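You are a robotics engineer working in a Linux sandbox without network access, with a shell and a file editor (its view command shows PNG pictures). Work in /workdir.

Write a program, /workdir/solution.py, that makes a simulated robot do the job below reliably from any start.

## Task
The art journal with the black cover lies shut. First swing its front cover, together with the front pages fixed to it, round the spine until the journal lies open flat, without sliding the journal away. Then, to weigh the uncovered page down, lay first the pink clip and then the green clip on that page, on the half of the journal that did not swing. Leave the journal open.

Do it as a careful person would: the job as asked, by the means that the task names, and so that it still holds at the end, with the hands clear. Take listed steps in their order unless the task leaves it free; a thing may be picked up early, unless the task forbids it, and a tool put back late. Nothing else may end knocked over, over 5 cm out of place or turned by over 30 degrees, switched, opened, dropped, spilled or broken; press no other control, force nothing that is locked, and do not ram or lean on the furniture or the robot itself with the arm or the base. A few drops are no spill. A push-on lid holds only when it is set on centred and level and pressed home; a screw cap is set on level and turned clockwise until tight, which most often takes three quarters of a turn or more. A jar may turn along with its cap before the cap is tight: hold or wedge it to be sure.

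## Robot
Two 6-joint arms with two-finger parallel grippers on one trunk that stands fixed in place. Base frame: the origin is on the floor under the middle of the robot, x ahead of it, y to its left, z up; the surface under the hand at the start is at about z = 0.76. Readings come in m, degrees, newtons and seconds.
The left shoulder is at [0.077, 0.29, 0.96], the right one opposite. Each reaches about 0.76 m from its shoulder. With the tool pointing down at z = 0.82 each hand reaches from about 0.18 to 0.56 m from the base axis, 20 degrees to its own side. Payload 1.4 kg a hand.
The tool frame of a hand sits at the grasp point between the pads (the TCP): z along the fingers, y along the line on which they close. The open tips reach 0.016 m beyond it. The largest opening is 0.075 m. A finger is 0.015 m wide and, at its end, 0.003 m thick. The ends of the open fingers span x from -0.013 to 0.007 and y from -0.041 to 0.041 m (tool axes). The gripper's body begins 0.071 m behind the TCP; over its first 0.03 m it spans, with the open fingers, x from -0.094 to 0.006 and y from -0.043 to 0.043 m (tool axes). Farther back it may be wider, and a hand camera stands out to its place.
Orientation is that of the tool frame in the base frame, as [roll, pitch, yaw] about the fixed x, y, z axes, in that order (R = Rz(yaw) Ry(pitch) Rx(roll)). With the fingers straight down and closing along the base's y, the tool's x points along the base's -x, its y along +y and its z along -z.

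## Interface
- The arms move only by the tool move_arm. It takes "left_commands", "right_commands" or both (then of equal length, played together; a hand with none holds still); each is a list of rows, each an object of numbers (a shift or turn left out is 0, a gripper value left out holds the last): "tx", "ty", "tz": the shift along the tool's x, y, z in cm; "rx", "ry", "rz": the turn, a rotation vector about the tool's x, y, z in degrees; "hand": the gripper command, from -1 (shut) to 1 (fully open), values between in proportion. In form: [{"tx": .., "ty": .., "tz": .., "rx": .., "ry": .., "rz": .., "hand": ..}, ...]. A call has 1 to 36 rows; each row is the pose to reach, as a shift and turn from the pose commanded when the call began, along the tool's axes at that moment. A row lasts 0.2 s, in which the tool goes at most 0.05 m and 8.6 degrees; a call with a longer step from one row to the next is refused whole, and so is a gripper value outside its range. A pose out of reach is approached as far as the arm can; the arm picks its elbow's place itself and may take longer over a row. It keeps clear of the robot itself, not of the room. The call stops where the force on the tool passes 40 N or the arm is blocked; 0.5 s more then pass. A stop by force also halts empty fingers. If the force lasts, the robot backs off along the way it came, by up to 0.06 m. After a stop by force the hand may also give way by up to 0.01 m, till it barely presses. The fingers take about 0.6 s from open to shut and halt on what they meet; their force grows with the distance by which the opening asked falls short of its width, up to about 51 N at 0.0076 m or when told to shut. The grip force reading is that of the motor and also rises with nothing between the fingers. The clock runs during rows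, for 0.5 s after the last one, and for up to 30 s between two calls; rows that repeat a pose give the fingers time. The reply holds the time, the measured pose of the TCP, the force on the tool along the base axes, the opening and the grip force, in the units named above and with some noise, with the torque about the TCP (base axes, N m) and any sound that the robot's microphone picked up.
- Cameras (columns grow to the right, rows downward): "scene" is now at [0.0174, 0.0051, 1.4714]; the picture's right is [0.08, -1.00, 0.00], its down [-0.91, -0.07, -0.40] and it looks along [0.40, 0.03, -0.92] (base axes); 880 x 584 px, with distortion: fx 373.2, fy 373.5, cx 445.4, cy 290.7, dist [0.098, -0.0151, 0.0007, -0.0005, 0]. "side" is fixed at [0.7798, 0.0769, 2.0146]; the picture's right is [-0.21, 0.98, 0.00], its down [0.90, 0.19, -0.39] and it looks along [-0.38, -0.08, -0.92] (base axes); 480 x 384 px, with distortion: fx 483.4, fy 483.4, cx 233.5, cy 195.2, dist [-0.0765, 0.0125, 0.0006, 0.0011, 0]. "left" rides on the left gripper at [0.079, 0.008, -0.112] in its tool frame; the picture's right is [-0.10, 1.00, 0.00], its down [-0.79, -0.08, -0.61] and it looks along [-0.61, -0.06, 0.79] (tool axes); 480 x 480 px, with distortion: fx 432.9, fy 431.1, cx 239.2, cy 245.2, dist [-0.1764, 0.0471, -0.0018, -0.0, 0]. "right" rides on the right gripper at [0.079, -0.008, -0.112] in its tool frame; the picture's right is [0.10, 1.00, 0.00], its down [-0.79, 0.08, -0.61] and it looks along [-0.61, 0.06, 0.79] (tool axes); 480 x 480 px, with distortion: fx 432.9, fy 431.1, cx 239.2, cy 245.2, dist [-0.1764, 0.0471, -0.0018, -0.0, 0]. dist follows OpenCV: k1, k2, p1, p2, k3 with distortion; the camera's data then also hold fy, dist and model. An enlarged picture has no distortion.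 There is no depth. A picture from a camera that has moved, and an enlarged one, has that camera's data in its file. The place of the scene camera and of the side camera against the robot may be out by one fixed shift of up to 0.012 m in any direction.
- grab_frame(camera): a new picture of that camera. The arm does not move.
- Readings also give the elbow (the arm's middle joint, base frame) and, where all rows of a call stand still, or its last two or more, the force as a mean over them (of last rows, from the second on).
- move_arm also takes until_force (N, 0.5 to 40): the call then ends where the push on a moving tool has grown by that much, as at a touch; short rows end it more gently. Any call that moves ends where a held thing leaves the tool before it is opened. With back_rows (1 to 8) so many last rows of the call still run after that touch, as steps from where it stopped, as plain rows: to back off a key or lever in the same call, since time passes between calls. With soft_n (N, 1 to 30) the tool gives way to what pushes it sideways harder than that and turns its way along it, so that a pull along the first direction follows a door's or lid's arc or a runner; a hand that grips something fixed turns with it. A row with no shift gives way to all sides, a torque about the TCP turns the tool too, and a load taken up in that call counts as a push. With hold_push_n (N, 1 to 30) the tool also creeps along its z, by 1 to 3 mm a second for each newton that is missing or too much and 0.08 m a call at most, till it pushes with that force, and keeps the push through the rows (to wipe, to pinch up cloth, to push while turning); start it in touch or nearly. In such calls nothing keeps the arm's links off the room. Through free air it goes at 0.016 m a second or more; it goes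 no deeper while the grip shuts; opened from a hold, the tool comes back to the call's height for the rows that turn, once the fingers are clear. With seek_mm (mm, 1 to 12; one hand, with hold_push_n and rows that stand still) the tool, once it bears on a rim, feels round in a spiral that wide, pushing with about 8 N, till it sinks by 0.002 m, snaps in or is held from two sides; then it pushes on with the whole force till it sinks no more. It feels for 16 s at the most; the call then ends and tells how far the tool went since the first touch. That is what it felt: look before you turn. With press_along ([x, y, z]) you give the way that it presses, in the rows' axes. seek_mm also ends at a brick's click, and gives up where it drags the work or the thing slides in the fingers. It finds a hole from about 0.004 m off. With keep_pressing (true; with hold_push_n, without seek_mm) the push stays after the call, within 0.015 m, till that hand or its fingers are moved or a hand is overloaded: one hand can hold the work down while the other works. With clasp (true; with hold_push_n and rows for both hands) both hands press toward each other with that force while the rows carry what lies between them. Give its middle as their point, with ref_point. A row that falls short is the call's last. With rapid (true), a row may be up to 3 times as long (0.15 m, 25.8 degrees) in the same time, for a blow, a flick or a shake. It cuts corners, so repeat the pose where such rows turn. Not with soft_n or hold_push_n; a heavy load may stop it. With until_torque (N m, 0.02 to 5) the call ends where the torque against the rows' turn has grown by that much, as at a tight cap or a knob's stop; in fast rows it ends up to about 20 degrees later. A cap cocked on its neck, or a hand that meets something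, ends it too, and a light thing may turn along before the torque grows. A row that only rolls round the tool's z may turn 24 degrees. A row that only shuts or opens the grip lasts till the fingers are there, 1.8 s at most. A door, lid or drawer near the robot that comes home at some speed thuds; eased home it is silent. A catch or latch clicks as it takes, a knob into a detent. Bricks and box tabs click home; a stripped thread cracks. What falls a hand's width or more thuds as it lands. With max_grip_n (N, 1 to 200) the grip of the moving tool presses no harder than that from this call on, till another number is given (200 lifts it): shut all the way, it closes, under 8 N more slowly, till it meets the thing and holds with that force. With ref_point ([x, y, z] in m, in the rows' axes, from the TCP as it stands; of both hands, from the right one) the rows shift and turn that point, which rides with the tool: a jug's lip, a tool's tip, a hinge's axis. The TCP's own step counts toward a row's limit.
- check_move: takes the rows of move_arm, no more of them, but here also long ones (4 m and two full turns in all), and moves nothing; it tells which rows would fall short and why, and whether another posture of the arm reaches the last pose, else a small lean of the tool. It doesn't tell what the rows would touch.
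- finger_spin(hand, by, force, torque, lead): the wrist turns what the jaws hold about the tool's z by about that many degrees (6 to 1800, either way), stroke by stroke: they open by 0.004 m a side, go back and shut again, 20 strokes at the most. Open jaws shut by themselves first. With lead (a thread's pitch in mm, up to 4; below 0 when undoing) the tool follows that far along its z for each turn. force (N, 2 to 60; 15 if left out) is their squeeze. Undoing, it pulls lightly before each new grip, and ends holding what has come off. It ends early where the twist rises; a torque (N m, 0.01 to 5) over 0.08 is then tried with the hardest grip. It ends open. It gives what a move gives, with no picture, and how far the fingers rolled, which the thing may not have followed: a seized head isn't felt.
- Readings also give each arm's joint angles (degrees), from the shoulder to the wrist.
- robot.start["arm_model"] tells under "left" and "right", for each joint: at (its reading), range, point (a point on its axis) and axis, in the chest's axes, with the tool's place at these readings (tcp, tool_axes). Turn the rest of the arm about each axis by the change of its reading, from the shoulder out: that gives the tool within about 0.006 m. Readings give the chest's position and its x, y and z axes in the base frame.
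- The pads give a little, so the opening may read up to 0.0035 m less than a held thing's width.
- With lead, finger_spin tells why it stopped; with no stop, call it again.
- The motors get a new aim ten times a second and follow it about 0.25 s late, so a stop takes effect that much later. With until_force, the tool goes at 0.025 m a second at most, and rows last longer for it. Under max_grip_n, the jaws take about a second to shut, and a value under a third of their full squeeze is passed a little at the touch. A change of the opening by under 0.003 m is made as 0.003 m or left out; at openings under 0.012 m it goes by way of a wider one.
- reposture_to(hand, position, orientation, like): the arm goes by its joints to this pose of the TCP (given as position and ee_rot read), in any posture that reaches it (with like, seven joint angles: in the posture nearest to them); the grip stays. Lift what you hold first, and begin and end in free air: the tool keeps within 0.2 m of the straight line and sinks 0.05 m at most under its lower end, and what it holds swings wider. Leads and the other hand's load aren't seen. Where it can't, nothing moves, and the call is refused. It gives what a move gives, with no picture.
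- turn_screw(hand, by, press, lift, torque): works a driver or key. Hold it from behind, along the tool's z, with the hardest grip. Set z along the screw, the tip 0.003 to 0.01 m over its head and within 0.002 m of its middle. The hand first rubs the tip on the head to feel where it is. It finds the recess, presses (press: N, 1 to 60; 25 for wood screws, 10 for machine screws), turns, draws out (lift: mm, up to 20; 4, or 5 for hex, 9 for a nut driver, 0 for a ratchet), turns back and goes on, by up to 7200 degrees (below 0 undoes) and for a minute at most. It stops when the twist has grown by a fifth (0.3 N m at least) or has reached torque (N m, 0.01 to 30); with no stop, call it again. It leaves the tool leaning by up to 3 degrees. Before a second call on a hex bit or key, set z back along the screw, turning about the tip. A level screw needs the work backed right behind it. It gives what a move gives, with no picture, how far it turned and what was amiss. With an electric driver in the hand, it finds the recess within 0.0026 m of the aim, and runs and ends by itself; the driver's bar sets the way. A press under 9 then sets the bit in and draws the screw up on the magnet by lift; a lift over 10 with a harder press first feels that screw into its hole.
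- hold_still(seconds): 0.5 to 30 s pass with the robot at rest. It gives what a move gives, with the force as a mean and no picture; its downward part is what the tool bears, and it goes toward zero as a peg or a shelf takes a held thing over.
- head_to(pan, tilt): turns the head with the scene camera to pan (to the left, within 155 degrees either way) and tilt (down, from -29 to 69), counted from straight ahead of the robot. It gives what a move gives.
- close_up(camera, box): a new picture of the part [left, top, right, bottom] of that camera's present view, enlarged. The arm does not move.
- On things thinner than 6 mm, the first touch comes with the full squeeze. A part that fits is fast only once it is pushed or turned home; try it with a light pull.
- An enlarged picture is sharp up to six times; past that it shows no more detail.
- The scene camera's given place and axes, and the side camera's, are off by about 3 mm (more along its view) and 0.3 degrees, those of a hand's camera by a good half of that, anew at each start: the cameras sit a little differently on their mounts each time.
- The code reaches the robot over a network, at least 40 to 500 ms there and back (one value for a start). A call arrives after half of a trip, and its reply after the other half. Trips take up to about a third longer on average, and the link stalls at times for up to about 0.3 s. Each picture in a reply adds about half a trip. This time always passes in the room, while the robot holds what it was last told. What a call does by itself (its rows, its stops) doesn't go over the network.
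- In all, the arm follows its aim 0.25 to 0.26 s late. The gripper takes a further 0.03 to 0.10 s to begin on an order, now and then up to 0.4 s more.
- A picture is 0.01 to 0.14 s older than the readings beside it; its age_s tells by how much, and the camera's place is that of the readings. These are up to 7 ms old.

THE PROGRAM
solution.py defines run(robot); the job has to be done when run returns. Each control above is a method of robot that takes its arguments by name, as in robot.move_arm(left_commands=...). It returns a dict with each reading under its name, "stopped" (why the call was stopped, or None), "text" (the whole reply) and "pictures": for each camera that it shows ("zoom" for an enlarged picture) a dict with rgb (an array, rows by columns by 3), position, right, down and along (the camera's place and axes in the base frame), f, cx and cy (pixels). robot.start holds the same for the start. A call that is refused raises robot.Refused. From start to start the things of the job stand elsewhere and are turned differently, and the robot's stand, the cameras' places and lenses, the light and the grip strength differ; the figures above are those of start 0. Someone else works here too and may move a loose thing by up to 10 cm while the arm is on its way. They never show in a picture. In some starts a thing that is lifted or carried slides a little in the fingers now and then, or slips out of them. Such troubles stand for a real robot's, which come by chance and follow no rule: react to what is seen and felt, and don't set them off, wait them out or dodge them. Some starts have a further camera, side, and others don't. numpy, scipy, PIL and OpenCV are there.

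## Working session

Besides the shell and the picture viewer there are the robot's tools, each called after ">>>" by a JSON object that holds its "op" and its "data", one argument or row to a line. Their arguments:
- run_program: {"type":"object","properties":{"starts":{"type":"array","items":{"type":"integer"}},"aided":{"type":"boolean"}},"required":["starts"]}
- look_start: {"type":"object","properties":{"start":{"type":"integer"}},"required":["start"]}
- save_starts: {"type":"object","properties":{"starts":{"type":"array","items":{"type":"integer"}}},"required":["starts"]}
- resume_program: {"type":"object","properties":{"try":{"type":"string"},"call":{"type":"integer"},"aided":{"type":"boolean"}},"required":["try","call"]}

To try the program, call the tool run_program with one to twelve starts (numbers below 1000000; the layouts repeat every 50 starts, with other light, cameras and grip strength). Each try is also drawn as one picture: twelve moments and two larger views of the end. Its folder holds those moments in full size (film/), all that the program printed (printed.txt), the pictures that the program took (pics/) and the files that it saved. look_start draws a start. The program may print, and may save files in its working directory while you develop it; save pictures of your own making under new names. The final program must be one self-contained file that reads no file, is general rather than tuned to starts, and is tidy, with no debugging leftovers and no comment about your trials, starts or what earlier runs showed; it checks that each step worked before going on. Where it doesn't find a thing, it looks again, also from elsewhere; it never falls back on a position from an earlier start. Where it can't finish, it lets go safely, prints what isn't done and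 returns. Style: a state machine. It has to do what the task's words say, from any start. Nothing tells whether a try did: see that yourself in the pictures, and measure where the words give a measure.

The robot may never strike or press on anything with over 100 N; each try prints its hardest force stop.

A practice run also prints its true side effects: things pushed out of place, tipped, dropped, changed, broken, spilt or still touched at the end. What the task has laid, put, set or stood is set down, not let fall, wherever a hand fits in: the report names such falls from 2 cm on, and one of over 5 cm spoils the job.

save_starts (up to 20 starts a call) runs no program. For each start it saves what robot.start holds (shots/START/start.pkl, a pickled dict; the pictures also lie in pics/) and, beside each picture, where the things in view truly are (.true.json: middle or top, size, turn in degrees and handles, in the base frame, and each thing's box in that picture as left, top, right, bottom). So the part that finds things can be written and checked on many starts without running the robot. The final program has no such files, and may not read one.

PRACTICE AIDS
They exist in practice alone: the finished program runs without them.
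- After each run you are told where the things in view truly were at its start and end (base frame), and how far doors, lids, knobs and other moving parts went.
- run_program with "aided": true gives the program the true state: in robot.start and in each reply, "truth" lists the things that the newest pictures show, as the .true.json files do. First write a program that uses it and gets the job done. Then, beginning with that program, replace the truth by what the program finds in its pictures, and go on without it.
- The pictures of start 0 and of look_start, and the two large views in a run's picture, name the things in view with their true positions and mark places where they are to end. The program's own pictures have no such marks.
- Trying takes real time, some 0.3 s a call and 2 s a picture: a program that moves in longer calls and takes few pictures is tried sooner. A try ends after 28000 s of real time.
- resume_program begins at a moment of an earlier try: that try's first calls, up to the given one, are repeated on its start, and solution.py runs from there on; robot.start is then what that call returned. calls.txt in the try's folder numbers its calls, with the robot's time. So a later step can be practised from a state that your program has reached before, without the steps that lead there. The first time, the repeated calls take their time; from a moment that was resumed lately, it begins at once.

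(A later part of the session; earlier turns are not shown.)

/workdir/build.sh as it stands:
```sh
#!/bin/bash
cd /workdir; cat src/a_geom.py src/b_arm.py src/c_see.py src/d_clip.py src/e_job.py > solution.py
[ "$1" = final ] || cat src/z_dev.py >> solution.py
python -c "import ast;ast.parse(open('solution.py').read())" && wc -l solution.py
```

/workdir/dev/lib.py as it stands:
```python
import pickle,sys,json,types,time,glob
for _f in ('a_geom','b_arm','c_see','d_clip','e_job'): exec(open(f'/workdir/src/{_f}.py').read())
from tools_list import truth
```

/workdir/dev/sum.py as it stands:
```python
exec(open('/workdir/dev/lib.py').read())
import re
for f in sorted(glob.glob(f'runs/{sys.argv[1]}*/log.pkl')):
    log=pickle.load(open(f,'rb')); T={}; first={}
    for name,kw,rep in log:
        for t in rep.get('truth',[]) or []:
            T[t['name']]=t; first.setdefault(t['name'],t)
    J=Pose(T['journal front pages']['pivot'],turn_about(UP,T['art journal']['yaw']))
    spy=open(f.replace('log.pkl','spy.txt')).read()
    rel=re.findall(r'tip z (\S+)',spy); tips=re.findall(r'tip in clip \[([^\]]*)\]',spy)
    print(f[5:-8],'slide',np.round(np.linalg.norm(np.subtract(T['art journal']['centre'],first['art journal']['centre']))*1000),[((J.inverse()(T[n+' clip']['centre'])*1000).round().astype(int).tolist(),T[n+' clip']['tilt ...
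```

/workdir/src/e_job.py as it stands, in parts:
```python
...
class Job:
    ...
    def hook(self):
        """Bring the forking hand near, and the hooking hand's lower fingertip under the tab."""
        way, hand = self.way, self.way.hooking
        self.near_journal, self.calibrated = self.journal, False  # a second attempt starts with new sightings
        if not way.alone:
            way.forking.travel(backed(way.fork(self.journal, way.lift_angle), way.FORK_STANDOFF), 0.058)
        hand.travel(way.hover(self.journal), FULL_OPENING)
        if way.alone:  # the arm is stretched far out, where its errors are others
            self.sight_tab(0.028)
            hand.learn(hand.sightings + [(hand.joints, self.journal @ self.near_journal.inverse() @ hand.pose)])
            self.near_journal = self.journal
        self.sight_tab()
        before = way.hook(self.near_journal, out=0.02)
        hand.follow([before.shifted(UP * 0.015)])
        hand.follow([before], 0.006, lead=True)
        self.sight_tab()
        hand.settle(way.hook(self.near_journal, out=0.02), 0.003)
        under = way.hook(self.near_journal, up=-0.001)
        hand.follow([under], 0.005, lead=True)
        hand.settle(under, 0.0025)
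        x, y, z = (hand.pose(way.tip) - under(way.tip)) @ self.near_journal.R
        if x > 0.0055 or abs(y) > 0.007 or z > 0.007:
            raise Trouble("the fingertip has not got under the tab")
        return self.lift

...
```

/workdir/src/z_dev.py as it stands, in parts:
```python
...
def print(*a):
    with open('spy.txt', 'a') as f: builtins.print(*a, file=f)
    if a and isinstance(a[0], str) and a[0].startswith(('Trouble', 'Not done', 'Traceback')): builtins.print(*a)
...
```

```bash
cd /workdir; python dev/sum.py 032; for r in 032_start416; do echo == $r; grep -v sway runs/$r/spy.txt | cut -c1-170 | tail -42; done
```

```text
032_start402 slide 1.0 [([79, 44, 8], 1), ([85, -42, 7], 1)] rel ['-9.5', '9.1', '8.0'] tips ['2.5 0. 5.2', '0.9 1.1 4.8', '-2. 0.2 5.2'] hook ['144.7 -10.5  -7.7'] Trouble 0
032_start409 slide 0.0 [([81, 39, 8], 1), ([81, -39, 7], 1)] rel ['-9.0', '6.9', '5.9'] tips ['-2.2 2.5 5.3', '1.7 -3. 5.7', '1.1 1.8 4.'] hook ['144.2 -10.7  -6.1'] Trouble 0
032_start413 slide 4.0 [([77, 37, 8], 1), ([79, -41, 7], 1)] rel ['2.6', '5.3'] tips ['-4.2 -0.5 2.7', '2.7 -1.2 3.6'] hook ['146.   -7.4  -6.7'] Trouble 0
032_start416 slide 1.0 [([84, 36, 8], 1), ([83, -38, 9], 92)] rel ['9.6', '2.6'] tips ['-3.4 -0.1 2.4', '-5.9 -1.4 2.7', '4.4 -0. 2.2'] hook ['143.8 -11.4  -5.2'] Trouble 2
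032_start422 slide 1.0 [([83, 39, 8], 1), ([81, -38, 7], 1)] rel ['-9.3', '-10.1', '6.4', '6.2'] tips ['-1.1 0.1 4.6', '2.4 -1.1 4.2', '-1.6 -1. 4.', '-2.5 -0.7 3.6'] hook ['145.4 -10.2  -7.8'] Trouble 0
032_start427 slide 0.0 [([83, 45, 8], 1), ([83, -33, 7], 1)] rel ['-12.5', '8.4', '6.3'] tips ['6. -3.9 1.4', '-1.2 0.2 5.', '0.6 1.5 5.'] hook ['146.5 -10.1  -9. '] Trouble 0
032_start429 slide 4.0 [([81, 40, 8], 1), ([83, -37, 7], 1)] rel ['-12.6', '3.5', '8.2'] tips ['-3. -0.1 2.3', '1.1 2.8 2.6', '2.9 -0.2 5.4', '-0. 0.4 4.1'] hook ['145.  -11.9  -6.1'] Trouble 1
032_start434 slide 0.0 [([77, 43, 8], 1), ([84, -39, 7], 1)] rel ['15.9', '7.1'] tips ['10.6 0.3 6.9', '-6.1 2.8 8.5', '-1.2 -1.3 4.7'] hook ['146.3 -10.4  -7.8'] Trouble 1
032_start451 slide 0.0 [([83, 39, 8], 1), ([78, -38, 7], 1)] rel ['7.7', '6.1'] tips ['-4.1 1.8 5.8', '2.2 1.6 4.3'] hook ['146.7 -12.5  -8.9'] Trouble 0
032_start460 slide 1.0 [([81, 38, 8], 1), ([81, -38, 7], 1)] rel ['4.5', '7.6'] tips ['-0.5 0.3 2.7', '-1.3 4.1 5.4'] hook ['146.6  -7.2  -8.1'] Trouble 0
032_start468 slide 1.0 [([81, 42, 8], 1), ([78, -35, 7], 1)] rel ['-11.6', '7.8', '6.8'] tips ['-2.8 1.5 2.5', '2.4 0.6 5.4', '0.1 -0.4 4.9'] hook ['143.9 -11.3  -6.3'] Trouble 0
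032_start482 slide 5.0 [([81, 38, 8], 1), ([83, -42, 7], 1)] rel ['6.1', '8.8'] tips ['0.6 1.2 4.2', '-2. -1.2 3.4'] hook ['146.   -9.9  -7.8'] Trouble 1
== 032_start416
[63 t82] survey
[66 t87] calibrate
  cal [ 0.3 -0.3 -0.3 -1.1  3.2 -3.7] [-2.5 -0.2  0.2]
  cal [-0.4  0.4 -0.3  0.2 -0.8  1.3] [3.7 2.1 0.9]
[82 t107] plan_opening
  way (False, 1, 0, 25) green
[82 t107] hook
  sight 86 [ 3.9 -2.2  0.3] [ 0.4 -0.1  0.1] [  32.   26.  123.  -18.   81. -100.] [-0.4  0.4 -0.3  0.2 -0.8  1.3]
  sight 90 [ 4.7 -2.4  1.2] [0.2 0.  0. ] [  32.   36.  126.  -31.   80. -100.] [-0.4  0.4 -0.3  0.2 -0.8  1.3]
  tip [143.8 -11.4  -5.2] tabshift [ 4.7 -2.4  1.2] None
[93 t125] lift
  # 95 journal (9.1, [0.608, 0.047, 0.774])
  # 96 journal (19.4, [0.608, 0.047, 0.774])
  # 99 journal (28.5, [0.608, 0.047, 0.774])
  # 100 journal (37.5, [0.608, 0.047, 0.774])
  # 101 journal (48.9, [0.608, 0.047, 0.774])
  tip [ 89.5 -11.9 106.6] tabshift [ 4.7 -2.4  1.2] 49
[103 t134] take_over
  # 107 journal (41.1, [0.608, 0.047, 0.774])
[110 t146] lay_open
  # 111 journal (169.6, [0.608, 0.047, 0.774])
  # 112 journal (174.1, [0.608, 0.047, 0.774])
  # 113 journal (182.1, [0.608, 0.047, 0.774])
[114 t159] survey
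[116 t162] plan_move
  move pink 19 [82.5 40.   0. ]
[116 t162] pick
  width 0.0172 tip in clip [-5.9 -1.4  2.7] side False err [9.  2.6]
[125 t173] carry
  release: width 0.0172 tip z 9.6
  # 130 pink ([0.573, -0.038, 0.787], -152.0, 8)
[132 t186] survey
  # 134 pink ([0.573, -0.038, 0.782], -152.0, 1)
[134 t190] plan_move
  move green 24 [ 82.5 -40.    0. ]
[134 t190] pick
  width 0.0191 tip in clip [ 4.4 -0.   2.2] side True err [7.6 7.8]
[143 t202] carry
  release: width 0.0191 tip z 2.6
  # 148 green ([0.522, 0.015, 0.783], 45.0, 90)
[150 t213] survey
The journal is open, both clips are on it.
```

```bash
cd /workdir; for r in 032_start416; do echo == $r; grep -v sway runs/$r/spy.txt | cut -c1-170 | head -36; done; grep -v sway runs/032_start434/spy.txt | cut -c1-170 | tail -28
```

```text
== 032_start416
[0 t0] survey
  # 1 journal (-0.0, [0.607, 0.047, 0.774])
  # 4 pink ([0.309, -0.172, 0.768], 171.0, 0)
  # 4 green ([0.432, -0.056, 0.768], 93.0, 0)
[6 t6] calibrate
  cal [ 0.4 -0.3 -0.4 -1.1  3.4 -3.6] [-2.8 -0.4  0.3]
  cal [-0.4  0.4 -0.3  0.1 -0.8  1.3] [3.5 2.1 0.7]
[22 t26] plan_opening
  way None green
[22 t26] plan_move
  move green 15 [227.6  59.9 -12. ]
[22 t26] pick
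  width 0.0175 tip in clip [-3.4 -0.1  2.4] side False err [3.9 7.5]
[32 t41] carry
  # 34 STOP stopped in row 1 (right hand): the held thing left the tool; the commanded pose is now the measured one
  # 34 TEXT stopped in row 1 (right hand): the held thing left the tool; the commanded pose is now the measured one
  # 34 green ([0.406, -0.049, 0.77], 92.0, 91)
Trouble in carry: the right arm stopped: stopped in row 1 (right hand): the held thing left the tool; the commanded pose is now the measured one
[34 t43] put_down
[34 t43] back_off
[36 t46] survey
[39 t50] calibrate
  cal [ 0.3 -0.3 -0.4 -1.1  3.4 -3.6] [-2.8 -0.   0.3]
  cal [-0.4  0.4 -0.3  0.1 -0.8  1.3] [3.8 1.7 0.7]
[55 t71] plan_opening
  way None green
[55 t71] plan_move
  move green 15 [227.6  59.9 -11.8]
[55 t71] pick
  # 60 green ([0.329, -0.087, 0.77], 20.0, 91)
Trouble in pick: the green clip is not where it was
[61 t79] put_down
[61 t79] back_off
[63 t82] survey
[66 t87] calibrate
  cal [ 0.3 -0.3 -0.3 -1.1  3.2 -3.7] [-2.5 -0.2  0.2]
[55 t92] pick
  width 0.0197 tip in clip [10.6  0.3  6.9] side False err [-6.1  0.9]
[64 t108] carry
  # 65 STOP stopped in row 5 (right hand): the held thing left the tool; the commanded pose is now the measured one
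  # 65 TEXT stopped in row 5 (right hand): the held thing left the tool; the commanded pose is now the measured one
  # 65 pink ([0.272, -0.035, 0.768], 50.0, 0)
Trouble in carry: the right arm stopped: stopped in row 5 (right hand): the held thing left the tool; the commanded pose is now the measured one
[65 t111] put_down
[65 t111] back_off
[67 t114] survey
[69 t118] plan_move
  move pink -10 [82.5 40.   0. ]
[69 t118] pick
  width 0.0191 tip in clip [-6.1  2.8  8.5] side False err [-7.2 -4.5]
[80 t135] carry
  release: width 0.0183 tip z 15.9
  # 86 pink ([0.519, 0.007, 0.792], 35.0, 21)
[88 t149] survey
  # 90 pink ([0.52, 0.007, 0.782], 35.0, 1)
[90 t154] plan_move
  move green 15 [ 82.5 -40.    0. ]
[90 t154] pick
  width 0.018 tip in clip [-1.2 -1.3  4.7] side False err [-8.9 -1.7]
[99 t168] carry
  release: width 0.018 tip z 7.1
  # 104 green ([0.458, 0.06, 0.781], 42.0, 0)
[106 t180] survey
The journal is open, both clips are on it.
```

```bash
cd /workdir; python - <<'EOF'
p='src/e_job.py'; s=open(p).read()
s=s.replace("# the arm is stretched far out, where its errors are others","# stretched this far out, the arm needs a sighting of its own")
open(p,'w').write(s)
EOF
./build.sh final; awk 'length>120' solution.py; python -m pyflakes solution.py 2>&1 | head; grep -n "pickle\|open(\|truth\|spy\|Spy" solution.py; grep -n "#" solution.py | grep -v "# ----" ; mkdir -p src_v3; cp src/[a-e]_*.py src_v3/; cp solution.py solution_final_b.py
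```

```text
1280 solution.py
python3.13: No module named pyflakes
1116:    def lay_open(self):
20:# The journal's frame: origin in the middle of the hinge, x to the fore edge,
21:# y from the tail to the head, z up.
33:# The clips in the order of their laying, with the least tint that counts as their colour.
36:# The robot's own bulk, with a margin.
40:# The gripper, in the tool's frame.
44:TIP_GAP = 0.004  # between the fingertips and what a gripped clip lies on
192:    FRICTION = np.array([0.15, 0.55, 0.35, 0.3, 0.3, 0.25])  # how far each joint trails its command
198:        self.errors = np.zeros(9)  # six joint zeros (radians) and the base's shift
202:        self.aim = self.command = self.joints  # where the joints are to go, and what they were told
586:    for least_tint in (0.12, 0.06):  # seen edge on, the tab is pale
743:        self.rise = {"scene": 0.0, "side": 0.0}  # how much higher each camera is than it says
932:        self.laid = 0  # how many of the clips were set down on the page and are still there
933:        self.way = self.near_journal = self.angle = None  # for the opening under way
934:        self.colour = self.spots = self.spot = self.lean = self.release = None  # for the clip under way
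1054:        self.near_journal, self.calibrated = self.journal, False  # a second attempt starts with new sightings
1058:        if way.alone:  # stretched this far out, the arm needs a sighting of its own
1220:        for _ in range(2):  # once more if the arm stays high without pressing on anything
```

>>> {"op": "run_program", "data": {
  "starts": [40,41,42,43,44,45,46,47,48,49]
}}

```text
start 40: the program ran to its end; ended at 187 s after 107 calls; force stops 0; side effects: none; picture: runs/033_start40/film.png
truly, at the start (base frame, m): journal front pages middle [0.532, -0.062, 0.777], turned to -0.0 degrees (shut 0.0, open 183.0); pink clip middle [0.396, -0.276, 0.768], turned 145.0 degrees; art journal middle [0.533, -0.064, 0.767], turned -135.0 degrees; green clip middle [0.429, -0.166, 0.768], turned 35.0 degrees; green clip jaw middle [0.432, -0.164, 0.778], turned to -0.0 degrees (shut 0.0, open 34.0); pink clip jaw middle [0.394, -0.274, 0.778], turned to -0.0 degrees (shut 0.0, open 34.0); written journal page middle [0.533, -0.061, 0.773], turned to -0.0 degrees (shut 0.0, open 181.0); blank journal page middle [0.533, -0.061, 0.773], turned to -0.0 degrees (shut 0.0, open 181.0); pen cap middle [0.436, -0.386, 0.769], turned -175.0 degrees; ballpoint pen middle [0.504, -0.378, 0.768], turned -175.0 degrees
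truly, at the end (base frame, m): journal front pages middle [0.629, 0.034, 0.767], turned to 182.1 degrees (shut 0.0, open 183.0); pink clip middle [0.551, -0.099, 0.782], turned -158.0 degrees; art journal middle [0.534, -0.063, 0.767], turned -135.0 degrees; green clip middle [0.497, -0.044, 0.781], turned 29.0 degrees; pen cap middle [0.436, -0.386, 0.769], turned -175.0 degrees; kraft art board middle [0.267, -0.556, 0.761], turned -42.0 degrees; paint towel middle [0.474, -0.516, 0.774], its own corners [[0.505, -0.407, 0.766], [0.495, -0.41, 0.772], [0.484, -0.402, 0.776], [0.509, -0.413, 0.783]], 27% lying open; ballpoint pen middle [0.504, -0.378, 0.768], turned -175.0 degrees; heat tool switch middle [0.432, -0.768, 0.812], slid to 0.0 (shut 0.0, open 0.012); heat tool middle [0.406, -0.76, 0.784], turned 163.0 degrees; cling stamp middle [0.66, -0.524, 0.769], turned -135.0 degrees
truly, parts that move: journal front pages turns from 0 (shut) to 183 (open) degrees: -0 at the start, -0 to 182.1 on the way, 182.1 at the end; green clip jaw turns from 0 (shut) to 34 (open) degrees: -0 at the start, -0 to -0 on the way, -0 at the end; pink clip jaw turns from 0 (shut) to 34 (open) degrees: -0 at the start, -0 to -0 on the way, -0 at the end; written journal page turns from 0 (shut) to 181 (open) degrees: -0 at the start, -0 to -0 on the way, -0 at the end; blank journal page turns from 0 (shut) to 181 (open) degrees: -0 at the start, -0 to -0 on the way, -0 at the end; heat tool switch slides from 0 (shut) to 12 (open) mm: 0 at the start, 0 to 0 on the way, 0 at the end; stamp case lid turns from 0 (shut) to 175 (open) degrees: -0 at the start, -0 to -0 on the way, -0 at the end
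The journal is open, both clips are on it.

start 41: the program ran to its end; ended at 179 s after 99 calls; force stops 0; side effects: none; picture: runs/033_start41/film.png
truly, at the start (base frame, m): journal front pages middle [0.603, 0.018, 0.775], turned to -0.0 degrees (shut 0.0, open 183.0); pink clip middle [0.436, -0.078, 0.768], turned 7.0 degrees; art journal middle [0.604, 0.016, 0.765], turned -138.0 degrees; green clip middle [0.47, -0.21, 0.768], turned 131.0 degrees; pink clip jaw middle [0.439, -0.077, 0.778], turned to -0.0 degrees (shut 0.0, open 34.0); green clip jaw middle [0.468, -0.208, 0.778], turned to -0.0 degrees (shut 0.0, open 34.0); pen cap middle [0.507, -0.315, 0.769], turned -175.0 degrees; written journal page middle [0.604, 0.019, 0.772], turned to -0.0 degrees (shut 0.0, open 181.0); blank journal page middle [0.604, 0.019, 0.771], turned to -0.0 degrees (shut 0.0, open 181.0); ballpoint pen middle [0.575, -0.308, 0.768], turned -175.0 degrees
truly, at the end (base frame, m): journal front pages middle [0.704, 0.11, 0.767], turned to 180.9 degrees (shut 0.0, open 183.0); pink clip middle [0.622, -0.02, 0.78], turned 25.0 degrees; art journal middle [0.605, 0.016, 0.765], turned -138.0 degrees; green clip middle [0.567, 0.037, 0.78], turned -147.0 degrees; kraft art board middle [0.337, -0.486, 0.761], turned -42.0 degrees; wooden stamp middle [0.237, -0.619, 0.773], turned -138.0 degrees; pen cap middle [0.507, -0.315, 0.769], turned -175.0 degrees; paint towel middle [0.545, -0.445, 0.774], its own corners [[0.576, -0.337, 0.766], [0.565, -0.339, 0.772], [0.555, -0.332, 0.776], [0.58, -0.342, 0.783]], 27% lying open; wooden stamp middle [0.29, -0.672, 0.773], turned -131.0 degrees; ballpoint pen middle [0.575, -0.308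, 0.768], turned -175.0 degrees; wooden stamp middle [0.223, -0.704, 0.773], turned -129.0 degrees; heat tool middle [0.477, -0.689, 0.784], turned 163.0 degrees; wooden stamp middle [0.276, -0.757, 0.773], turned -143.0 degrees
truly, parts that move: journal front pages turns from 0 (shut) to 183 (open) degrees: -0 at the start, -0 to 180.9 on the way, 180.9 at the end; pink clip jaw turns from 0 (shut) to 34 (open) degrees: -0 at the start, -0 to -0 on the way, -0 at the end; green clip jaw turns from 0 (shut) to 34 (open) degrees: -0 at the start, -0 to -0 on the way, -0 at the end; written journal page turns from 0 (shut) to 181 (open) degrees: -0 at the start, -0 to -0 on the way, -0 at the end; blank journal page turns from 0 (shut) to 181 (open) degrees: -0 at the start, -0 to -0 on the way, -0 at the end; stamp case lid turns from 0 (shut) to 175 (open) degrees: -0 at the start, -0 to -0 on the way, -0 at the end
Trouble in pick: the pink clip is not where it was
The journal is open, both clips are on it.

start 42: the program ran to its end; ended at 187 s after 117 calls; force stops 0; side effects: none; picture: runs/033_start42/film.png
truly, at the start (base frame, m): journal front pages middle [0.532, 0.009, 0.777], turned to -0.0 degrees (shut 0.0, open 183.0); pink clip middle [0.351, -0.208, 0.768], turned -169.0 degrees; art journal middle [0.533, 0.007, 0.767], turned -135.0 degrees; green clip middle [0.397, -0.052, 0.768], turned -168.0 degrees; pink clip jaw middle [0.348, -0.208, 0.778], turned to -0.0 degrees (shut 0.0, open 34.0); green clip jaw middle [0.394, -0.052, 0.778], turned to -0.0 degrees (shut 0.0, open 34.0); pen cap middle [0.436, -0.315, 0.769], turned -175.0 degrees; ballpoint pen middle [0.504, -0.308, 0.768], turned -175.0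 degrees; written journal page middle [0.533, 0.01, 0.773], turned to -0.0 degrees (shut 0.0, open 181.0); blank journal page middle [0.533, 0.01, 0.773], turned to -0.0 degrees (shut 0.0, open 181.0); paint towel middle [0.474, -0.445, 0.774], its own corners [[0.505, -0.337, 0.766], [0.495, -0.339, 0.772], [0.484, -0.331, 0.776], [0.509, -0.342, 0.783]], 27% lying open; kraft art board middle [0.267, -0.486, 0.761], turned -42.0 degrees
truly, at the end (base frame, m): journal front pages middle [0.628, 0.105, 0.767], turned to 182.1 degrees (shut 0.0, open 183.0); pink clip middle [0.553, -0.029, 0.782], turned -152.0 degrees; art journal middle [0.533, 0.007, 0.767], turned -135.0 degrees; green clip middle [0.494, 0.026, 0.781], turned -144.0 degrees; kraft art board middle [0.267, -0.486, 0.761], turned -42.0 degrees; pen cap middle [0.436, -0.315, 0.769], turned -175.0 degrees; paint towel middle [0.474, -0.445, 0.774], its own corners [[0.505, -0.337, 0.766], [0.495, -0.339, 0.772], [0.484, -0.331, 0.776], [0.509, -0.342, 0.783]], 27% lying open; ballpoint pen middle [0.504, -0.308, 0.768], turned -175.0 degrees; wooden stamp middle [0.166, -0.619, 0.773], turned -138.0 degrees; wooden stamp middle [0.219, -0.672, 0.773], turned -131.0 degrees; heat tool switch middle [0.432, -0.697, 0.812], slid to 0.0 (shut 0.0, open 0.012); heat tool middle [0.406, -0.689, 0.784], turned 163.0 degrees; cling stamp middle [0.66, -0.454, 0.769], turned -135.0 degrees
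truly, parts that move: journal front pages turns from 0 (shut) to 183 (open) degrees: -0 at the start, -0 to 182.1 on the way, 182.1 at the end; pink clip jaw turns from 0 (shut) to 34 (open) degrees: -0 at the start, -0 to -0 on the way, -0 at the end; green clip jaw turns from 0 (shut) to 34 (open) degrees: -0 at the start, -0 to -0 on the way, -0 at the end; written journal page turns from 0 (shut) to 181 (open) degrees: -0 at the start, -0 to -0 on the way, -0 at the end; blank journal page turns from 0 (shut) to 181 (open) degrees: -0 at the start, -0 to -0 on the way, -0 at the end; stamp case lid turns from 0 (shut) to 175 (open) degrees: -0 at the start, -0 to -0 on the way, -0 at the end; heat tool switch slides from 0 (shut) to 12 (open) mm: 0 at the start, 0 to 0 on the way, 0 at the end
Trouble in pick: the green clip is not where it was
The journal is open, both clips are on it.

start 43: the program ran to its end; ended at 199 s after 106 calls; force stops 0; side effects: none; picture: runs/033_start43/film.png
truly, at the start (base frame, m): journal front pages middle [0.496, 0.044, 0.777], turned to -0.0 degrees (shut 0.0, open 183.0); pink clip middle [0.35, -0.015, 0.768], turned -101.0 degrees; art journal middle [0.498, 0.042, 0.767], turned -135.0 degrees; green clip middle [0.383, -0.129, 0.768], turned 163.0 degrees; pink clip jaw middle [0.349, -0.018, 0.778], turned to -0.0 degrees (shut 0.0, open 34.0); green clip jaw middle [0.38, -0.128, 0.778], turned to -0.0 degrees (shut 0.0, open 34.0); pen cap middle [0.401, -0.28, 0.769], turned -175.0 degrees; ballpoint pen middle [0.469, -0.272, 0.768], turned -175.0 degrees; written journal page middle [0.497, 0.045, 0.773], turned to -0.0 degrees (shut 0.0, open 181.0); blank journal page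 middle [0.497, 0.045, 0.773], turned to -0.0 degrees (shut 0.0, open 181.0); kraft art board middle [0.231, -0.45, 0.761], turned -42.0 degrees; paint towel middle [0.439, -0.409, 0.774], its own corners [[0.47, -0.301, 0.766], [0.459, -0.304, 0.772], [0.449, -0.296, 0.776], [0.474, -0.307, 0.783]], 27% lying open
truly, at the end (base frame, m): journal front pages middle [0.593, 0.14, 0.767], turned to 182.1 degrees (shut 0.0, open 183.0); pink clip middle [0.518, 0.006, 0.782], turned -148.0 degrees; art journal middle [0.498, 0.042, 0.767], turned -135.0 degrees; green clip middle [0.457, 0.06, 0.781], turned -139.0 degrees; kraft art board middle [0.231, -0.45, 0.761], turned -42.0 degrees; paint towel middle [0.439, -0.409, 0.774], its own corners [[0.47, -0.301, 0.766], [0.459, -0.304, 0.772], [0.449, -0.296, 0.776], [0.474, -0.307, 0.783]], 27% lying open; pen cap middle [0.401, -0.28, 0.769], turned -175.0 degrees; ballpoint pen middle [0.469, -0.272, 0.768], turned -175.0 degrees; heat tool switch middle [0.396, -0.662, 0.812], slid to 0.0 (shut 0.0, open 0.012); heat tool middle [0.371, -0.654, 0.784], turned 163.0 degrees; wooden stamp middle [0.184, -0.636, 0.773], turned -131.0 degrees; cling stamp middle [0.624, -0.418, 0.769], turned -135.0 degrees; stamp case lid middle [0.643, -0.502, 0.784], turned to -0.0 degrees (shut 0.0, open 175.0); stamp case middle [0.644, -0.502, 0.773], turned -136.0 degrees; heart stamp set middle [0.664, -0.473, 0.789], turned -133.0 degrees; rose stamp set middle [0.676, -0.468, 0.787], turned -137.0 degrees
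truly, parts that move: journal front pages turns from 0 (shut) to 183 (open) degrees: -0 at the start, -0 to 182.1 on the way, 182.1 at the end; pink clip jaw turns from 0 (shut) to 34 (open) degrees: -0 at the start, -0 to -0 on the way, -0 at the end; green clip jaw turns from 0 (shut) to 34 (open) degrees: -0 at the start, -0 to -0 on the way, -0 at the end; written journal page turns from 0 (shut) to 181 (open) degrees: -0 at the start, -0 to -0 on the way, -0 at the end; blank journal page turns from 0 (shut) to 181 (open) degrees: -0 at the start, -0 to -0 on the way, -0 at the end; stamp case lid turns from 0 (shut) to 175 (open) degrees: -0 at the start, -0 to -0 on the way, -0 at the end; heat tool switch slides from 0 (shut) to 12 (open) mm: 0 at the start, 0 to 0 on the way, 0 at the end
The journal is open, both clips are on it.

start 44: the program ran to its end; ended at 144 s after 91 calls; force stops 0; side effects: none; picture: runs/033_start44/film.png
truly, at the start (base frame, m): journal front pages middle [0.602, 0.009, 0.777], turned to -0.0 degrees (shut 0.0, open 183.0); art journal middle [0.604, 0.006, 0.767], turned -135.0 degrees; green clip middle [0.397, -0.066, 0.768], turned 151.0 degrees; green clip jaw middle [0.394, -0.064, 0.778], turned to -0.0 degrees (shut 0.0, open 34.0); pink clip jaw middle [0.496, -0.212, 0.778], turned to -0.0 degrees (shut 0.0, open 34.0); written journal page middle [0.603, 0.01, 0.773], turned to -0.0 degrees (shut 0.0, open 181.0); blank journal page middle [0.603, 0.01, 0.773], turned to -0.0 degrees (shut 0.0, open 181.0); pen cap middle [0.507, -0.315, 0.769], turned -175.0 degrees
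truly, at the end (base frame, m): journal front pages middle [0.7, 0.107, 0.767], turned to 182.1 degrees (shut 0.0, open 183.0); pink clip middle [0.628, -0.028, 0.782], turned 25.0 degrees; art journal middle [0.606, 0.008, 0.767], turned -134.0 degrees; green clip middle [0.572, 0.027, 0.781], turned -147.0 degrees; kraft art board middle [0.337, -0.486, 0.761], turned -42.0 degrees; wooden stamp middle [0.237, -0.619, 0.773], turned -138.0 degrees; pen cap middle [0.507, -0.315, 0.769], turned -175.0 degrees; paint towel middle [0.545, -0.445, 0.774], its own corners [[0.576, -0.337, 0.766], [0.565, -0.339, 0.772], [0.555, -0.332, 0.776], [0.58, -0.342, 0.783]], 27% lying open; wooden stamp middle [0.29, -0.672, 0.773], turned -131.0 degrees; wooden stamp middle [0.223, -0.704, 0.773], turned -129.0 degrees; ballpoint pen middle [0.575, -0.308, 0.768], turned -175.0 degrees; heat tool middle [0.477, -0.689, 0.784], turned 163.0 degrees; wooden stamp middle [0.276, -0.757, 0.773], turned -143.0 degrees
truly, parts that move: journal front pages turns from 0 (shut) to 183 (open) degrees: -0 at the start, -0 to 182.1 on the way, 182.1 at the end; green clip jaw turns from 0 (shut) to 34 (open) degrees: -0 at the start, -0 to -0 on the way, -0 at the end; pink clip jaw turns from 0 (shut) to 34 (open) degrees: -0 at the start, -0 to -0 on the way, -0 at the end; written journal page turns from 0 (shut) to 181 (open) degrees: -0 at the start, -0 to -0 on the way, -0 at the end; blank journal page turns from 0 (shut) to 181 (open) degrees: -0 at the start, -0 to -0 on the way, -0 at the end; stamp case lid turns from 0 (shut) to 175 (open) degrees: -0 at the start, -0 to -0 on the way, -0 at the end
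The journal is open, both clips are on it.

start 45: the program ran to its end; ended at 164 s after 88 calls; force stops 0; side effects: none; picture: runs/033_start45/film.png
truly, at the start (base frame, m): journal front pages middle [0.598, 0.038, 0.777], turned to -0.0 degrees (shut 0.0, open 183.0); pink clip middle [0.494, -0.082, 0.768], turned -116.0 degrees; art journal middle [0.6, 0.036, 0.767], turned -134.0 degrees; green clip middle [0.494, -0.151, 0.768], turned 49.0 degrees; green clip jaw middle [0.496, -0.149, 0.778], turned to -0.0 degrees (shut 0.0, open 34.0); pink clip jaw middle [0.492, -0.085, 0.778], turned to -0.0 degrees (shut 0.0, open 34.0); pen cap middle [0.471, -0.28, 0.769], turned -175.0 degrees; ballpoint pen middle [0.539, -0.272, 0.768], turned -175.0 degrees; kraft art board middle [0.302, -0.45, 0.761], turned -42.0 degrees; written journal page middle [0.599, 0.039, 0.773], turned to -0.0 degrees (shut 0.0, open 181.0); blank journal page middle [0.599, 0.039, 0.773], turned to -0.0 degrees (shut 0.0, open 181.0); paint towel middle [0.51, -0.409, 0.774], its own corners [[0.541, -0.301, 0.766], [0.53, -0.304, 0.772], [0.519, -0.296, 0.776], [0.544, -0.306, 0.783]], 27% lying open
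truly, at the end (base frame, m): journal front pages middle [0.691, 0.136, 0.768], turned to 182.1 degrees (shut 0.0, open 183.0); pink clip middle [0.614, -0.001, 0.782], turned -151.0 degrees; art journal middle [0.599, 0.036, 0.767], turned -134.0 degrees; green clip middle [0.56, 0.053, 0.781], turned 36.0 degrees; kraft art board middle [0.302, -0.45, 0.761], turned -42.0 degrees; paint towel middle [0.51, -0.409, 0.774], its own corners [[0.541, -0.301, 0.766], [0.53, -0.304, 0.772], [0.519, -0.296, 0.776], [0.544, -0.306, 0.783]], 27% lying open; wooden stamp middle [0.202, -0.583, 0.773], turned -138.0 degrees; pen cap middle [0.471, -0.28, 0.769], turned -175.0 degrees; wooden stamp middle [0.255, -0.636, 0.773], turned -131.0 degrees; ballpoint pen middle [0.539, -0.272, 0.768], turned -175.0 degrees; heat tool middle [0.442, -0.654, 0.784], turned 163.0 degrees; blue clip jaw middle [0.349, -0.766, 0.778], turned to -0.0 degrees (shut 0.0, open 34.0); blue clip middle [0.347, -0.764, 0.768], turned -51.0 degrees
truly, parts that move: journal front pages turns from 0 (shut) to 183 (open) degrees: -0 at the start, -0 to 182.1 on the way, 182.1 at the end; green clip jaw turns from 0 (shut) to 34 (open) degrees: -0 at the start, -0 to -0 on the way, -0 at the end; pink clip jaw turns from 0 (shut) to 34 (open) degrees: -0 at the start, -0 to -0 on the way, -0 at the end; written journal page turns from 0 (shut) to 181 (open) degrees: -0 at the start, -0 to -0 on the way, -0 at the end; blank journal page turns from 0 (shut) to 181 (open) degrees: -0 at the start, -0 to -0 on the way, -0 at the end; blue clip jaw turns from 0 (shut) to 34 (open) degrees: -0 at the start, -0 to -0 on the way, -0 at the end; stamp case lid turns from 0 (shut) to 175 (open) degrees: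 -0 at the start, -0 to -0 on the way, -0 at the end
The journal is open, both clips are on it.

start 46: the program ran to its end; ended at 131 s after 90 calls; force stops 0; side effects: none; picture: runs/033_start46/film.png
truly, at the start (base frame, m): journal front pages middle [0.532, 0.009, 0.777], turned to -0.0 degrees (shut 0.0, open 183.0); pink clip middle [0.473, -0.098, 0.768], turned -146.0 degrees; art journal middle [0.533, 0.007, 0.767], turned -135.0 degrees; green clip middle [0.343, -0.064, 0.768], turned 153.0 degrees; green clip jaw middle [0.34, -0.063, 0.778], turned to -0.0 degrees (shut 0.0, open 34.0); pink clip jaw middle [0.471, -0.1, 0.778], turned to -0.0 degrees (shut 0.0, open 34.0); pen cap middle [0.436, -0.315, 0.769], turned -175.0 degrees; ballpoint pen middle [0.504, -0.308, 0.768], turned -175.0 degrees; written journal page middle [0.533, 0.01, 0.773], turned to -0.0 degrees (shut 0.0, open 181.0); blank journal page middle [0.533, 0.01, 0.773], turned to -0.0 degrees (shut 0.0, open 181.0); paint towel middle [0.474, -0.445, 0.774], its own corners [[0.505, -0.337, 0.766], [0.495, -0.339, 0.772], [0.484, -0.331, 0.776], [0.509, -0.342, 0.783]], 27% lying open; kraft art board middle [0.267, -0.486, 0.761], turned -42.0 degrees
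truly, at the end (base frame, m): journal front pages middle [0.63, 0.106, 0.767], turned to 182.1 degrees (shut 0.0, open 183.0); pink clip middle [0.551, -0.029, 0.782], turned -153.0 degrees; art journal middle [0.534, 0.009, 0.767], turned -135.0 degrees; green clip middle [0.496, 0.029, 0.781], turned -144.0 degrees; kraft art board middle [0.267, -0.486, 0.761], turned -42.0 degrees; pen cap middle [0.436, -0.315, 0.769], turned -175.0 degrees; paint towel middle [0.474, -0.445, 0.774], its own corners [[0.505, -0.337, 0.766], [0.495, -0.339, 0.772], [0.484, -0.331, 0.776], [0.509, -0.342, 0.783]], 27% lying open; ballpoint pen middle [0.504, -0.308, 0.768], turned -175.0 degrees; wooden stamp middle [0.166, -0.619, 0.773], turned -138.0 degrees; wooden stamp middle [0.219, -0.672, 0.773], turned -131.0 degrees; heat tool switch middle [0.432, -0.697, 0.812], slid to 0.0 (shut 0.0, open 0.012); heat tool middle [0.406, -0.689, 0.784], turned 163.0 degrees; cling stamp middle [0.66, -0.454, 0.769], turned -135.0 degrees
truly, parts that move: journal front pages turns from 0 (shut) to 183 (open) degrees: -0 at the start, -0 to 182.1 on the way, 182.1 at the end; green clip jaw turns from 0 (shut) to 34 (open) degrees: -0 at the start, -0 to -0 on the way, -0 at the end; pink clip jaw turns from 0 (shut) to 34 (open) degrees: -0 at the start, -0 to -0 on the way, -0 at the end; written journal page turns from 0 (shut) to 181 (open) degrees: -0 at the start, -0 to -0 on the way, -0 at the end; blank journal page turns from 0 (shut) to 181 (open) degrees: -0 at the start, -0 to -0 on the way, -0 at the end; heat tool switch slides from 0 (shut) to 12 (open) mm: 0 at the start, 0 to 0 on the way, 0 at the end
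The journal is open, both clips are on it.

start 47: the program ran to its end; ended at 183 s after 108 calls; force stops 0; side effects: none; picture: runs/033_start47/film.png
truly, at the start (base frame, m): journal front pages middle [0.532, -0.062, 0.777], turned to -0.0 degrees (shut 0.0, open 183.0); pink clip middle [0.343, -0.111, 0.768], turned 5.0 degrees; art journal middle [0.533, -0.064, 0.767], turned -135.0 degrees; green clip middle [0.356, -0.199, 0.768], turned 106.0 degrees; green clip jaw middle [0.356, -0.196, 0.778], turned to -0.0 degrees (shut 0.0, open 34.0); pink clip jaw middle [0.346, -0.111, 0.778], turned to -0.0 degrees (shut 0.0, open 34.0); written journal page middle [0.533, -0.061, 0.773], turned to -0.0 degrees (shut 0.0, open 181.0); blank journal page middle [0.533, -0.061, 0.773], turned to -0.0 degrees (shut 0.0, open 181.0); pen cap middle [0.436, -0.386, 0.769], turned -175.0 degrees; ballpoint pen middle [0.504, -0.378, 0.768], turned -175.0 degrees
truly, at the end (base frame, m): journal front pages middle [0.63, 0.036, 0.767], turned to 182.1 degrees (shut 0.0, open 183.0); pink clip middle [0.549, -0.096, 0.782], turned 22.0 degrees; art journal middle [0.534, -0.061, 0.767], turned -136.0 degrees; green clip middle [0.494, -0.04, 0.781], turned 32.0 degrees; pen cap middle [0.436, -0.386, 0.769], turned -175.0 degrees; kraft art board middle [0.267, -0.556, 0.761], turned -42.0 degrees; ballpoint pen middle [0.504, -0.378, 0.768], turned -175.0 degrees; paint towel middle [0.474, -0.516, 0.774], its own corners [[0.505, -0.407, 0.766], [0.495, -0.41, 0.772], [0.484, -0.402, 0.776], [0.509, -0.413, 0.783]], 27% lying open; heat tool switch middle [0.432, -0.768, 0.812], slid to 0.0 (shut 0.0, open 0.012); heat tool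 middle [0.406, -0.76, 0.784], turned 163.0 degrees; cling stamp middle [0.66, -0.524, 0.769], turned -135.0 degrees; pink clip jaw middle [0.552, -0.095, 0.792], turned to -0.0 degrees (shut 0.0, open 34.0)
truly, parts that move: journal front pages turns from 0 (shut) to 183 (open) degrees: -0 at the start, -0 to 182.1 on the way, 182.1 at the end; green clip jaw turns from 0 (shut) to 34 (open) degrees: -0 at the start, -0 to -0 on the way, -0 at the end; pink clip jaw turns from 0 (shut) to 34 (open) degrees: -0 at the start, -0 to -0 on the way, -0 at the end; written journal page turns from 0 (shut) to 181 (open) degrees: -0 at the start, -0 to -0 on the way, -0 at the end; blank journal page turns from 0 (shut) to 181 (open) degrees: -0 at the start, -0 to -0 on the way, -0 at the end; heat tool switch slides from 0 (shut) to 12 (open) mm: 0 at the start, 0 to 0 on the way, 0 at the end
Trouble in pick: the pink clip is not where it was
The journal is open, both clips are on it.

start 48: the program ran to its end; ended at 166 s after 88 calls; force stops 0; side effects: none; picture: runs/033_start48/film.png
truly, at the start (base frame, m): journal front pages middle [0.567, 0.044, 0.777], turned to -0.0 degrees (shut 0.0, open 183.0); pink clip middle [0.323, -0.12, 0.768], turned -8.0 degrees; art journal middle [0.568, 0.042, 0.767], turned -135.0 degrees; green clip middle [0.395, 0.023, 0.768], turned -164.0 degrees; pink clip jaw middle [0.326, -0.12, 0.778], turned to -0.0 degrees (shut 0.0, open 34.0); green clip jaw middle [0.392, 0.022, 0.778], turned to -0.0 degrees (shut 0.0, open 34.0); written journal page middle [0.568, 0.045, 0.773], turned to -0.0 degrees (shut 0.0, open 181.0); blank journal page middle [0.568, 0.045, 0.773], turned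 to -0.0 degrees (shut 0.0, open 181.0); pen cap middle [0.471, -0.28, 0.769], turned -175.0 degrees; ballpoint pen middle [0.539, -0.272, 0.768], turned -175.0 degrees
truly, at the end (base frame, m): journal front pages middle [0.663, 0.143, 0.767], turned to 182.1 degrees (shut 0.0, open 183.0); pink clip middle [0.596, 0.011, 0.782], turned 30.0 degrees; art journal middle [0.57, 0.043, 0.767], turned -134.0 degrees; green clip middle [0.53, 0.062, 0.781], turned -141.0 degrees; kraft art board middle [0.302, -0.45, 0.761], turned -42.0 degrees; wooden stamp middle [0.202, -0.583, 0.773], turned -138.0 degrees; paint towel middle [0.51, -0.41, 0.774], its own corners [[0.541, -0.301, 0.766], [0.53, -0.304, 0.772], [0.519, -0.296, 0.776], [0.544, -0.307, 0.783]], 27% lying open; wooden stamp middle [0.255, -0.636, 0.773], turned -131.0 degrees; pen cap middle [0.471, -0.28, 0.769], turned -175.0 degrees; heat tool middle [0.441, -0.654, 0.784], turned 163.0 degrees; ballpoint pen middle [0.539, -0.272, 0.768], turned -175.0 degrees; blue clip jaw middle [0.348, -0.766, 0.778], turned to -0.0 degrees (shut 0.0, open 34.0); blue clip middle [0.346, -0.764, 0.768], turned -51.0 degrees
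truly, parts that move: journal front pages turns from 0 (shut) to 183 (open) degrees: -0 at the start, -0 to 182.1 on the way, 182.1 at the end; pink clip jaw turns from 0 (shut) to 34 (open) degrees: -0 at the start, -0 to 0.4 on the way, -0 at the end; green clip jaw turns from 0 (shut) to 34 (open) degrees: -0 at the start, -0 to -0 on the way, -0 at the end; written journal page turns from 0 (shut) to 181 (open) degrees: -0 at the start, -0 to -0 on the way, -0 at the end; blank journal page turns from 0 (shut) to 181 (open) degrees: -0 at the start, -0 to -0 on the way, -0 at the end; blue clip jaw turns from 0 (shut) to 34 (open) degrees: -0 at the start, -0 to -0 on the way, -0 at the end
The journal is open, both clips are on it.

start 49: the program ran to its end; ended at 144 s after 91 calls; force stops 0; side effects: none; picture: runs/033_start49/film.png
truly, at the start (base frame, m): journal front pages middle [0.547, -0.014, 0.777], turned to -0.0 degrees (shut 0.0, open 183.0); pink clip middle [0.388, -0.043, 0.768], turned -93.0 degrees; art journal middle [0.549, -0.016, 0.767], turned -133.0 degrees; green clip middle [0.338, -0.123, 0.768], turned -151.0 degrees; green clip jaw middle [0.335, -0.125, 0.778], turned to -0.0 degrees (shut 0.0, open 34.0); pink clip jaw middle [0.388, -0.046, 0.778], turned to -0.0 degrees (shut 0.0, open 34.0); pen cap middle [0.436, -0.315, 0.769], turned -175.0 degrees; written journal page middle [0.548, -0.013, 0.773], turned to -0.0 degrees (shut 0.0, open 181.0); ballpoint pen middle [0.504, -0.308, 0.768], turned -175.0 degrees
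truly, at the end (base frame, m): journal front pages middle [0.641, 0.086, 0.768], turned to 182.1 degrees (shut 0.0, open 183.0); pink clip middle [0.575, -0.051, 0.782], turned -153.0 degrees; art journal middle [0.549, -0.016, 0.767], turned -133.0 degrees; green clip middle [0.512, -0.001, 0.781], turned -146.0 degrees; kraft art board middle [0.267, -0.486, 0.761], turned -42.0 degrees; pen cap middle [0.436, -0.315, 0.769], turned -175.0 degrees; paint towel middle [0.474, -0.445, 0.774], its own corners [[0.505, -0.337, 0.766], [0.495, -0.339, 0.772], [0.484, -0.332, 0.776], [0.509, -0.342, 0.783]], 27% lying open; ballpoint pen middle [0.504, -0.308, 0.768], turned -175.0 degrees; wooden stamp middle [0.219, -0.672, 0.773], turned -131.0 degrees; heat tool switch middle [0.431, -0.697, 0.812], slid to 0.0 (shut 0.0, open 0.012); heat tool middle [0.406, -0.689, 0.784], turned 163.0 degrees; cling stamp middle [0.66, -0.454, 0.769], turned -135.0 degrees
truly, parts that move: journal front pages turns from 0 (shut) to 183 (open) degrees: -0 at the start, -0 to 182.1 on the way, 182.1 at the end; green clip jaw turns from 0 (shut) to 34 (open) degrees: -0 at the start, -0 to -0 on the way, -0 at the end; pink clip jaw turns from 0 (shut) to 34 (open) degrees: -0 at the start, -0 to -0 on the way, -0 at the end; written journal page turns from 0 (shut) to 181 (open) degrees: -0 at the start, -0 to -0 on the way, -0 at the end; blank journal page turns from 0 (shut) to 181 (open) degrees: -0 at the start, -0 to -0 on the way, -0 at the end; heat tool switch slides from 0 (shut) to 12 (open) mm: 0 at the start, 0 to 0 on the way, 0 at the end
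The journal is open, both clips are on it.
```

```bash
cd /workdir; ls runs/033_start41 runs/033_start41/film; ls runs/033_start41/pics | head -80 | tr '\n' ' '; python - <<'EOF'
import numpy as np
D={40:((.533,-.064),(.534,-.063),-135,(.551,-.099,.782),(.497,-.044,.781)),
41:((.604,.016),(.605,.016),-138,(.622,-.02,.78),(.567,.037,.78)),
42:((.533,.007),(.533,.007),-135,(.553,-.029,.782),(.494,.026,.781)),
43:((.498,.042),(.498,.042),-135,(.518,.006,.782),(.457,.06,.781)),
44:((.604,.006),(.606,.008),-134,(.628,-.028,.782),(.572,.027,.781)),
45:((.6,.036),(.599,.036),-134,(.614,-.001,.782),(.56,.053,.781)),
46:((.533,.007),(.534,.009),-135,(.551,-.029,.782),(.496,.029,.781)),
47:((.533,-.064),(.534,-.061),-136,(.549,-.096,.782),(.494,-.04,.781)),
48:((.568,.042),(.57,.043),-134,(.596,.011,.782),(.53,.062,.781)),
49:((.549,-.016),(.549,-.016),-133,(.575,-.051,.782),(.512,-.001,.781))}
print()
for k,(a,b,yaw,p,g) in D.items():
    c,s=np.cos(np.radians(yaw)),np.sin(np.radians(yaw)); R=np.array([[c,-s],[s,c]])
    print(k,'slide mm',round(np.linalg.norm(np.subtract(a,b))*1000,1),'pink',((np.array(p[:2])-b)@R*1000).round(),'green',((np.array(g[:2])-b)@R*1000).round())
EOF
```

```text
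runs/033_start41:
calls.txt
film
film.png
pics
printed.txt
solution.py

runs/033_start41/film:
00_0s.png
01_8s.png
02_28s.png
03_40s.png
04_51s.png
05_64s.png
06_89s.png
07_104s.png
08_120s.png
09_134s.png
10_160s.png
11_179s.png
000_left.json 000_left.png 000_right.json 000_right.png 000_scene.json 000_scene.png 000_side.json 000_side.png 005_scene.json 005_scene.png 006_zoom.json 006_zoom.png 007_zoom.json 007_zoom.png 010_left.json 010_left.png 011_left.json 011_left.png 013_left.json 013_left.png 014_left.json 014_left.png 018_right.json 018_right.png 019_right.json 019_right.png 022_right.json 022_right.png 023_right.json 023_right.png 026_zoom.json 026_zoom.png 027_zoom.json 027_zoom.png 032_right.json 032_right.png 033_right.json 033_right.png 036_right.json 036_right.png 037_right.json 037_right.png 045_right.json 045_right.png 046_right.json 046_right.png 051_right.json 051_right.png 052_right.json 052_right.png 058_right.json 058_right.png 059_right.json 059_right.png 069_zoom.json 069_zoom.png 072_right.json 072_right.png 073_right.json 073_right.png 075_right.json 075_right.png 076_right.json 076_right.png 081_zoom.json 081_zoom.png 084_right.json 084_right.png 085_right.json 085_right.png 087_right.json 087_right.png 088_right.json 088_right.png 102_zoom.json 102_zoom.png 105_right.json 105_right.png 106_right.json 106_right.png 
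40 slide mm 1.4 pink [13. 37.] green [ 13. -40.]
41 slide mm 1.0 pink [11. 38.] green [ 14. -41.]
42 slide mm 0.0 pink [11. 40.] green [ 14. -41.]
43 slide mm 0.0 pink [11. 40.] green [ 16. -42.]
44 slide mm 2.8 pink [11. 41.] green [ 10. -38.]
45 slide mm 1.0 pink [16. 36.] green [ 15. -40.]
46 slide mm 2.2 pink [15. 39.] green [ 13. -41.]
47 slide mm 3.2 pink [14. 36.] green [ 14. -43.]
48 slide mm 2.2 pink [ 5. 41.] green [ 14. -42.]
49 slide mm 0.0 pink [ 8. 43.] green [ 14. -37.]
```

```bash
cd /workdir; python - <<'EOF'
import glob
from PIL import Image, ImageDraw
M=Image.new('RGB',(1600,560))
for i,s in enumerate(range(40,50)):
    f=sorted(glob.glob(f'runs/033_start{s}/pics/*zoom*.png'))[-1]
    im=Image.open(f).convert('RGB'); w,h=im.size
    im=im.crop((int(w*.15),0,int(w*.8),int(h*.75))).resize((320,280)); ImageDraw.Draw(im).text((4,4),str(s),fill=(255,255,0))
    M.paste(im,(i%5*320,i//5*280))
M.save('v/ends_40_49.png')
EOF
```

```text
(no output)
```

View /workdir/v/ends_40_49.png

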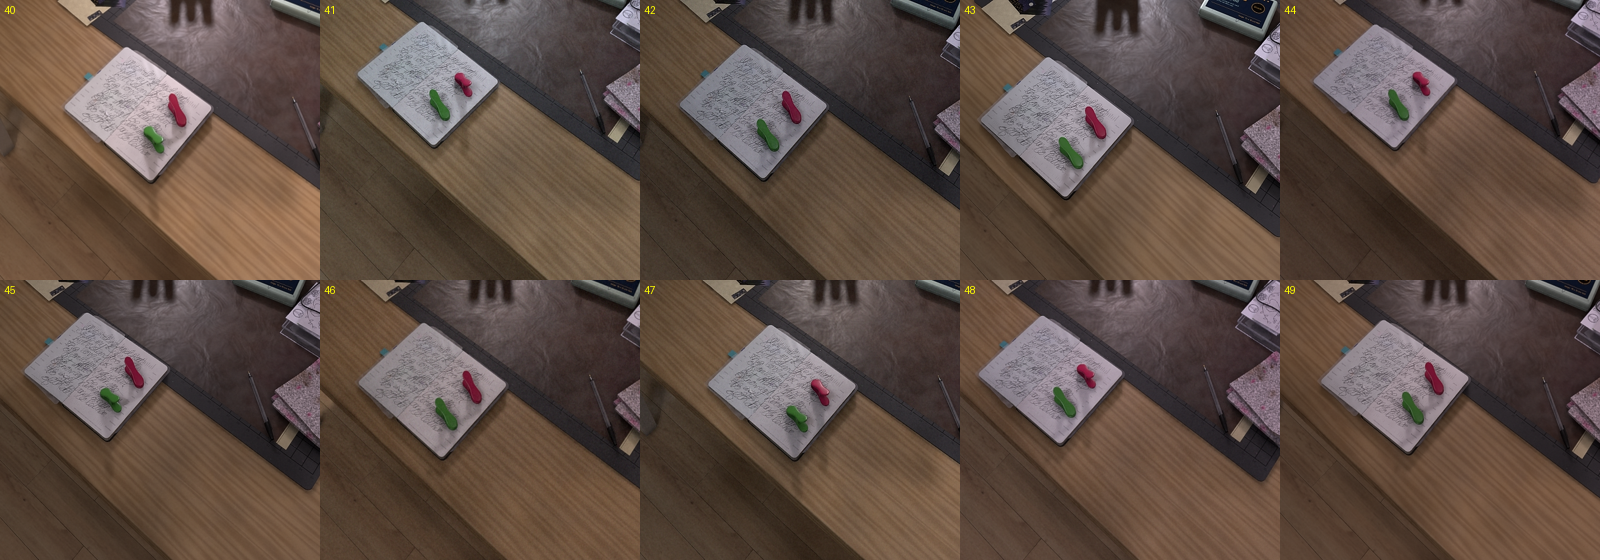

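```bash
cd /workdir; python - <<'EOF'
import glob
from PIL import Image, ImageDraw
rows=[]
for s in (41,42,47):
    fs=sorted(glob.glob(f'runs/033_start{s}/pics/*zoom*.png'))
    ims=[(f,Image.open(f).convert('RGB')) for f in fs]
    big=ims[0][1].size
    rows.append([(s,f,im) for f,im in ims if im.size==big])
n=max(len(r) for r in rows)
M=Image.new('RGB',(n*240,3*240))
for j,r in enumerate(rows):
    for i,(s,f,im) in enumerate(r):
        w,h=im.size
        im=im.crop((int(w*.15),int(h*.05),int(w*.85),int(h*.95))).resize((240,240)); ImageDraw.Draw(im).text((4,4),f'{s} {f.split("/")[-1][:3]}',fill=(255,255,0))
        M.paste(im,(i*240,j*240))
M.save('v/retries.png'); print(M.size)
EOF
```

```text
(2640, 720)
```

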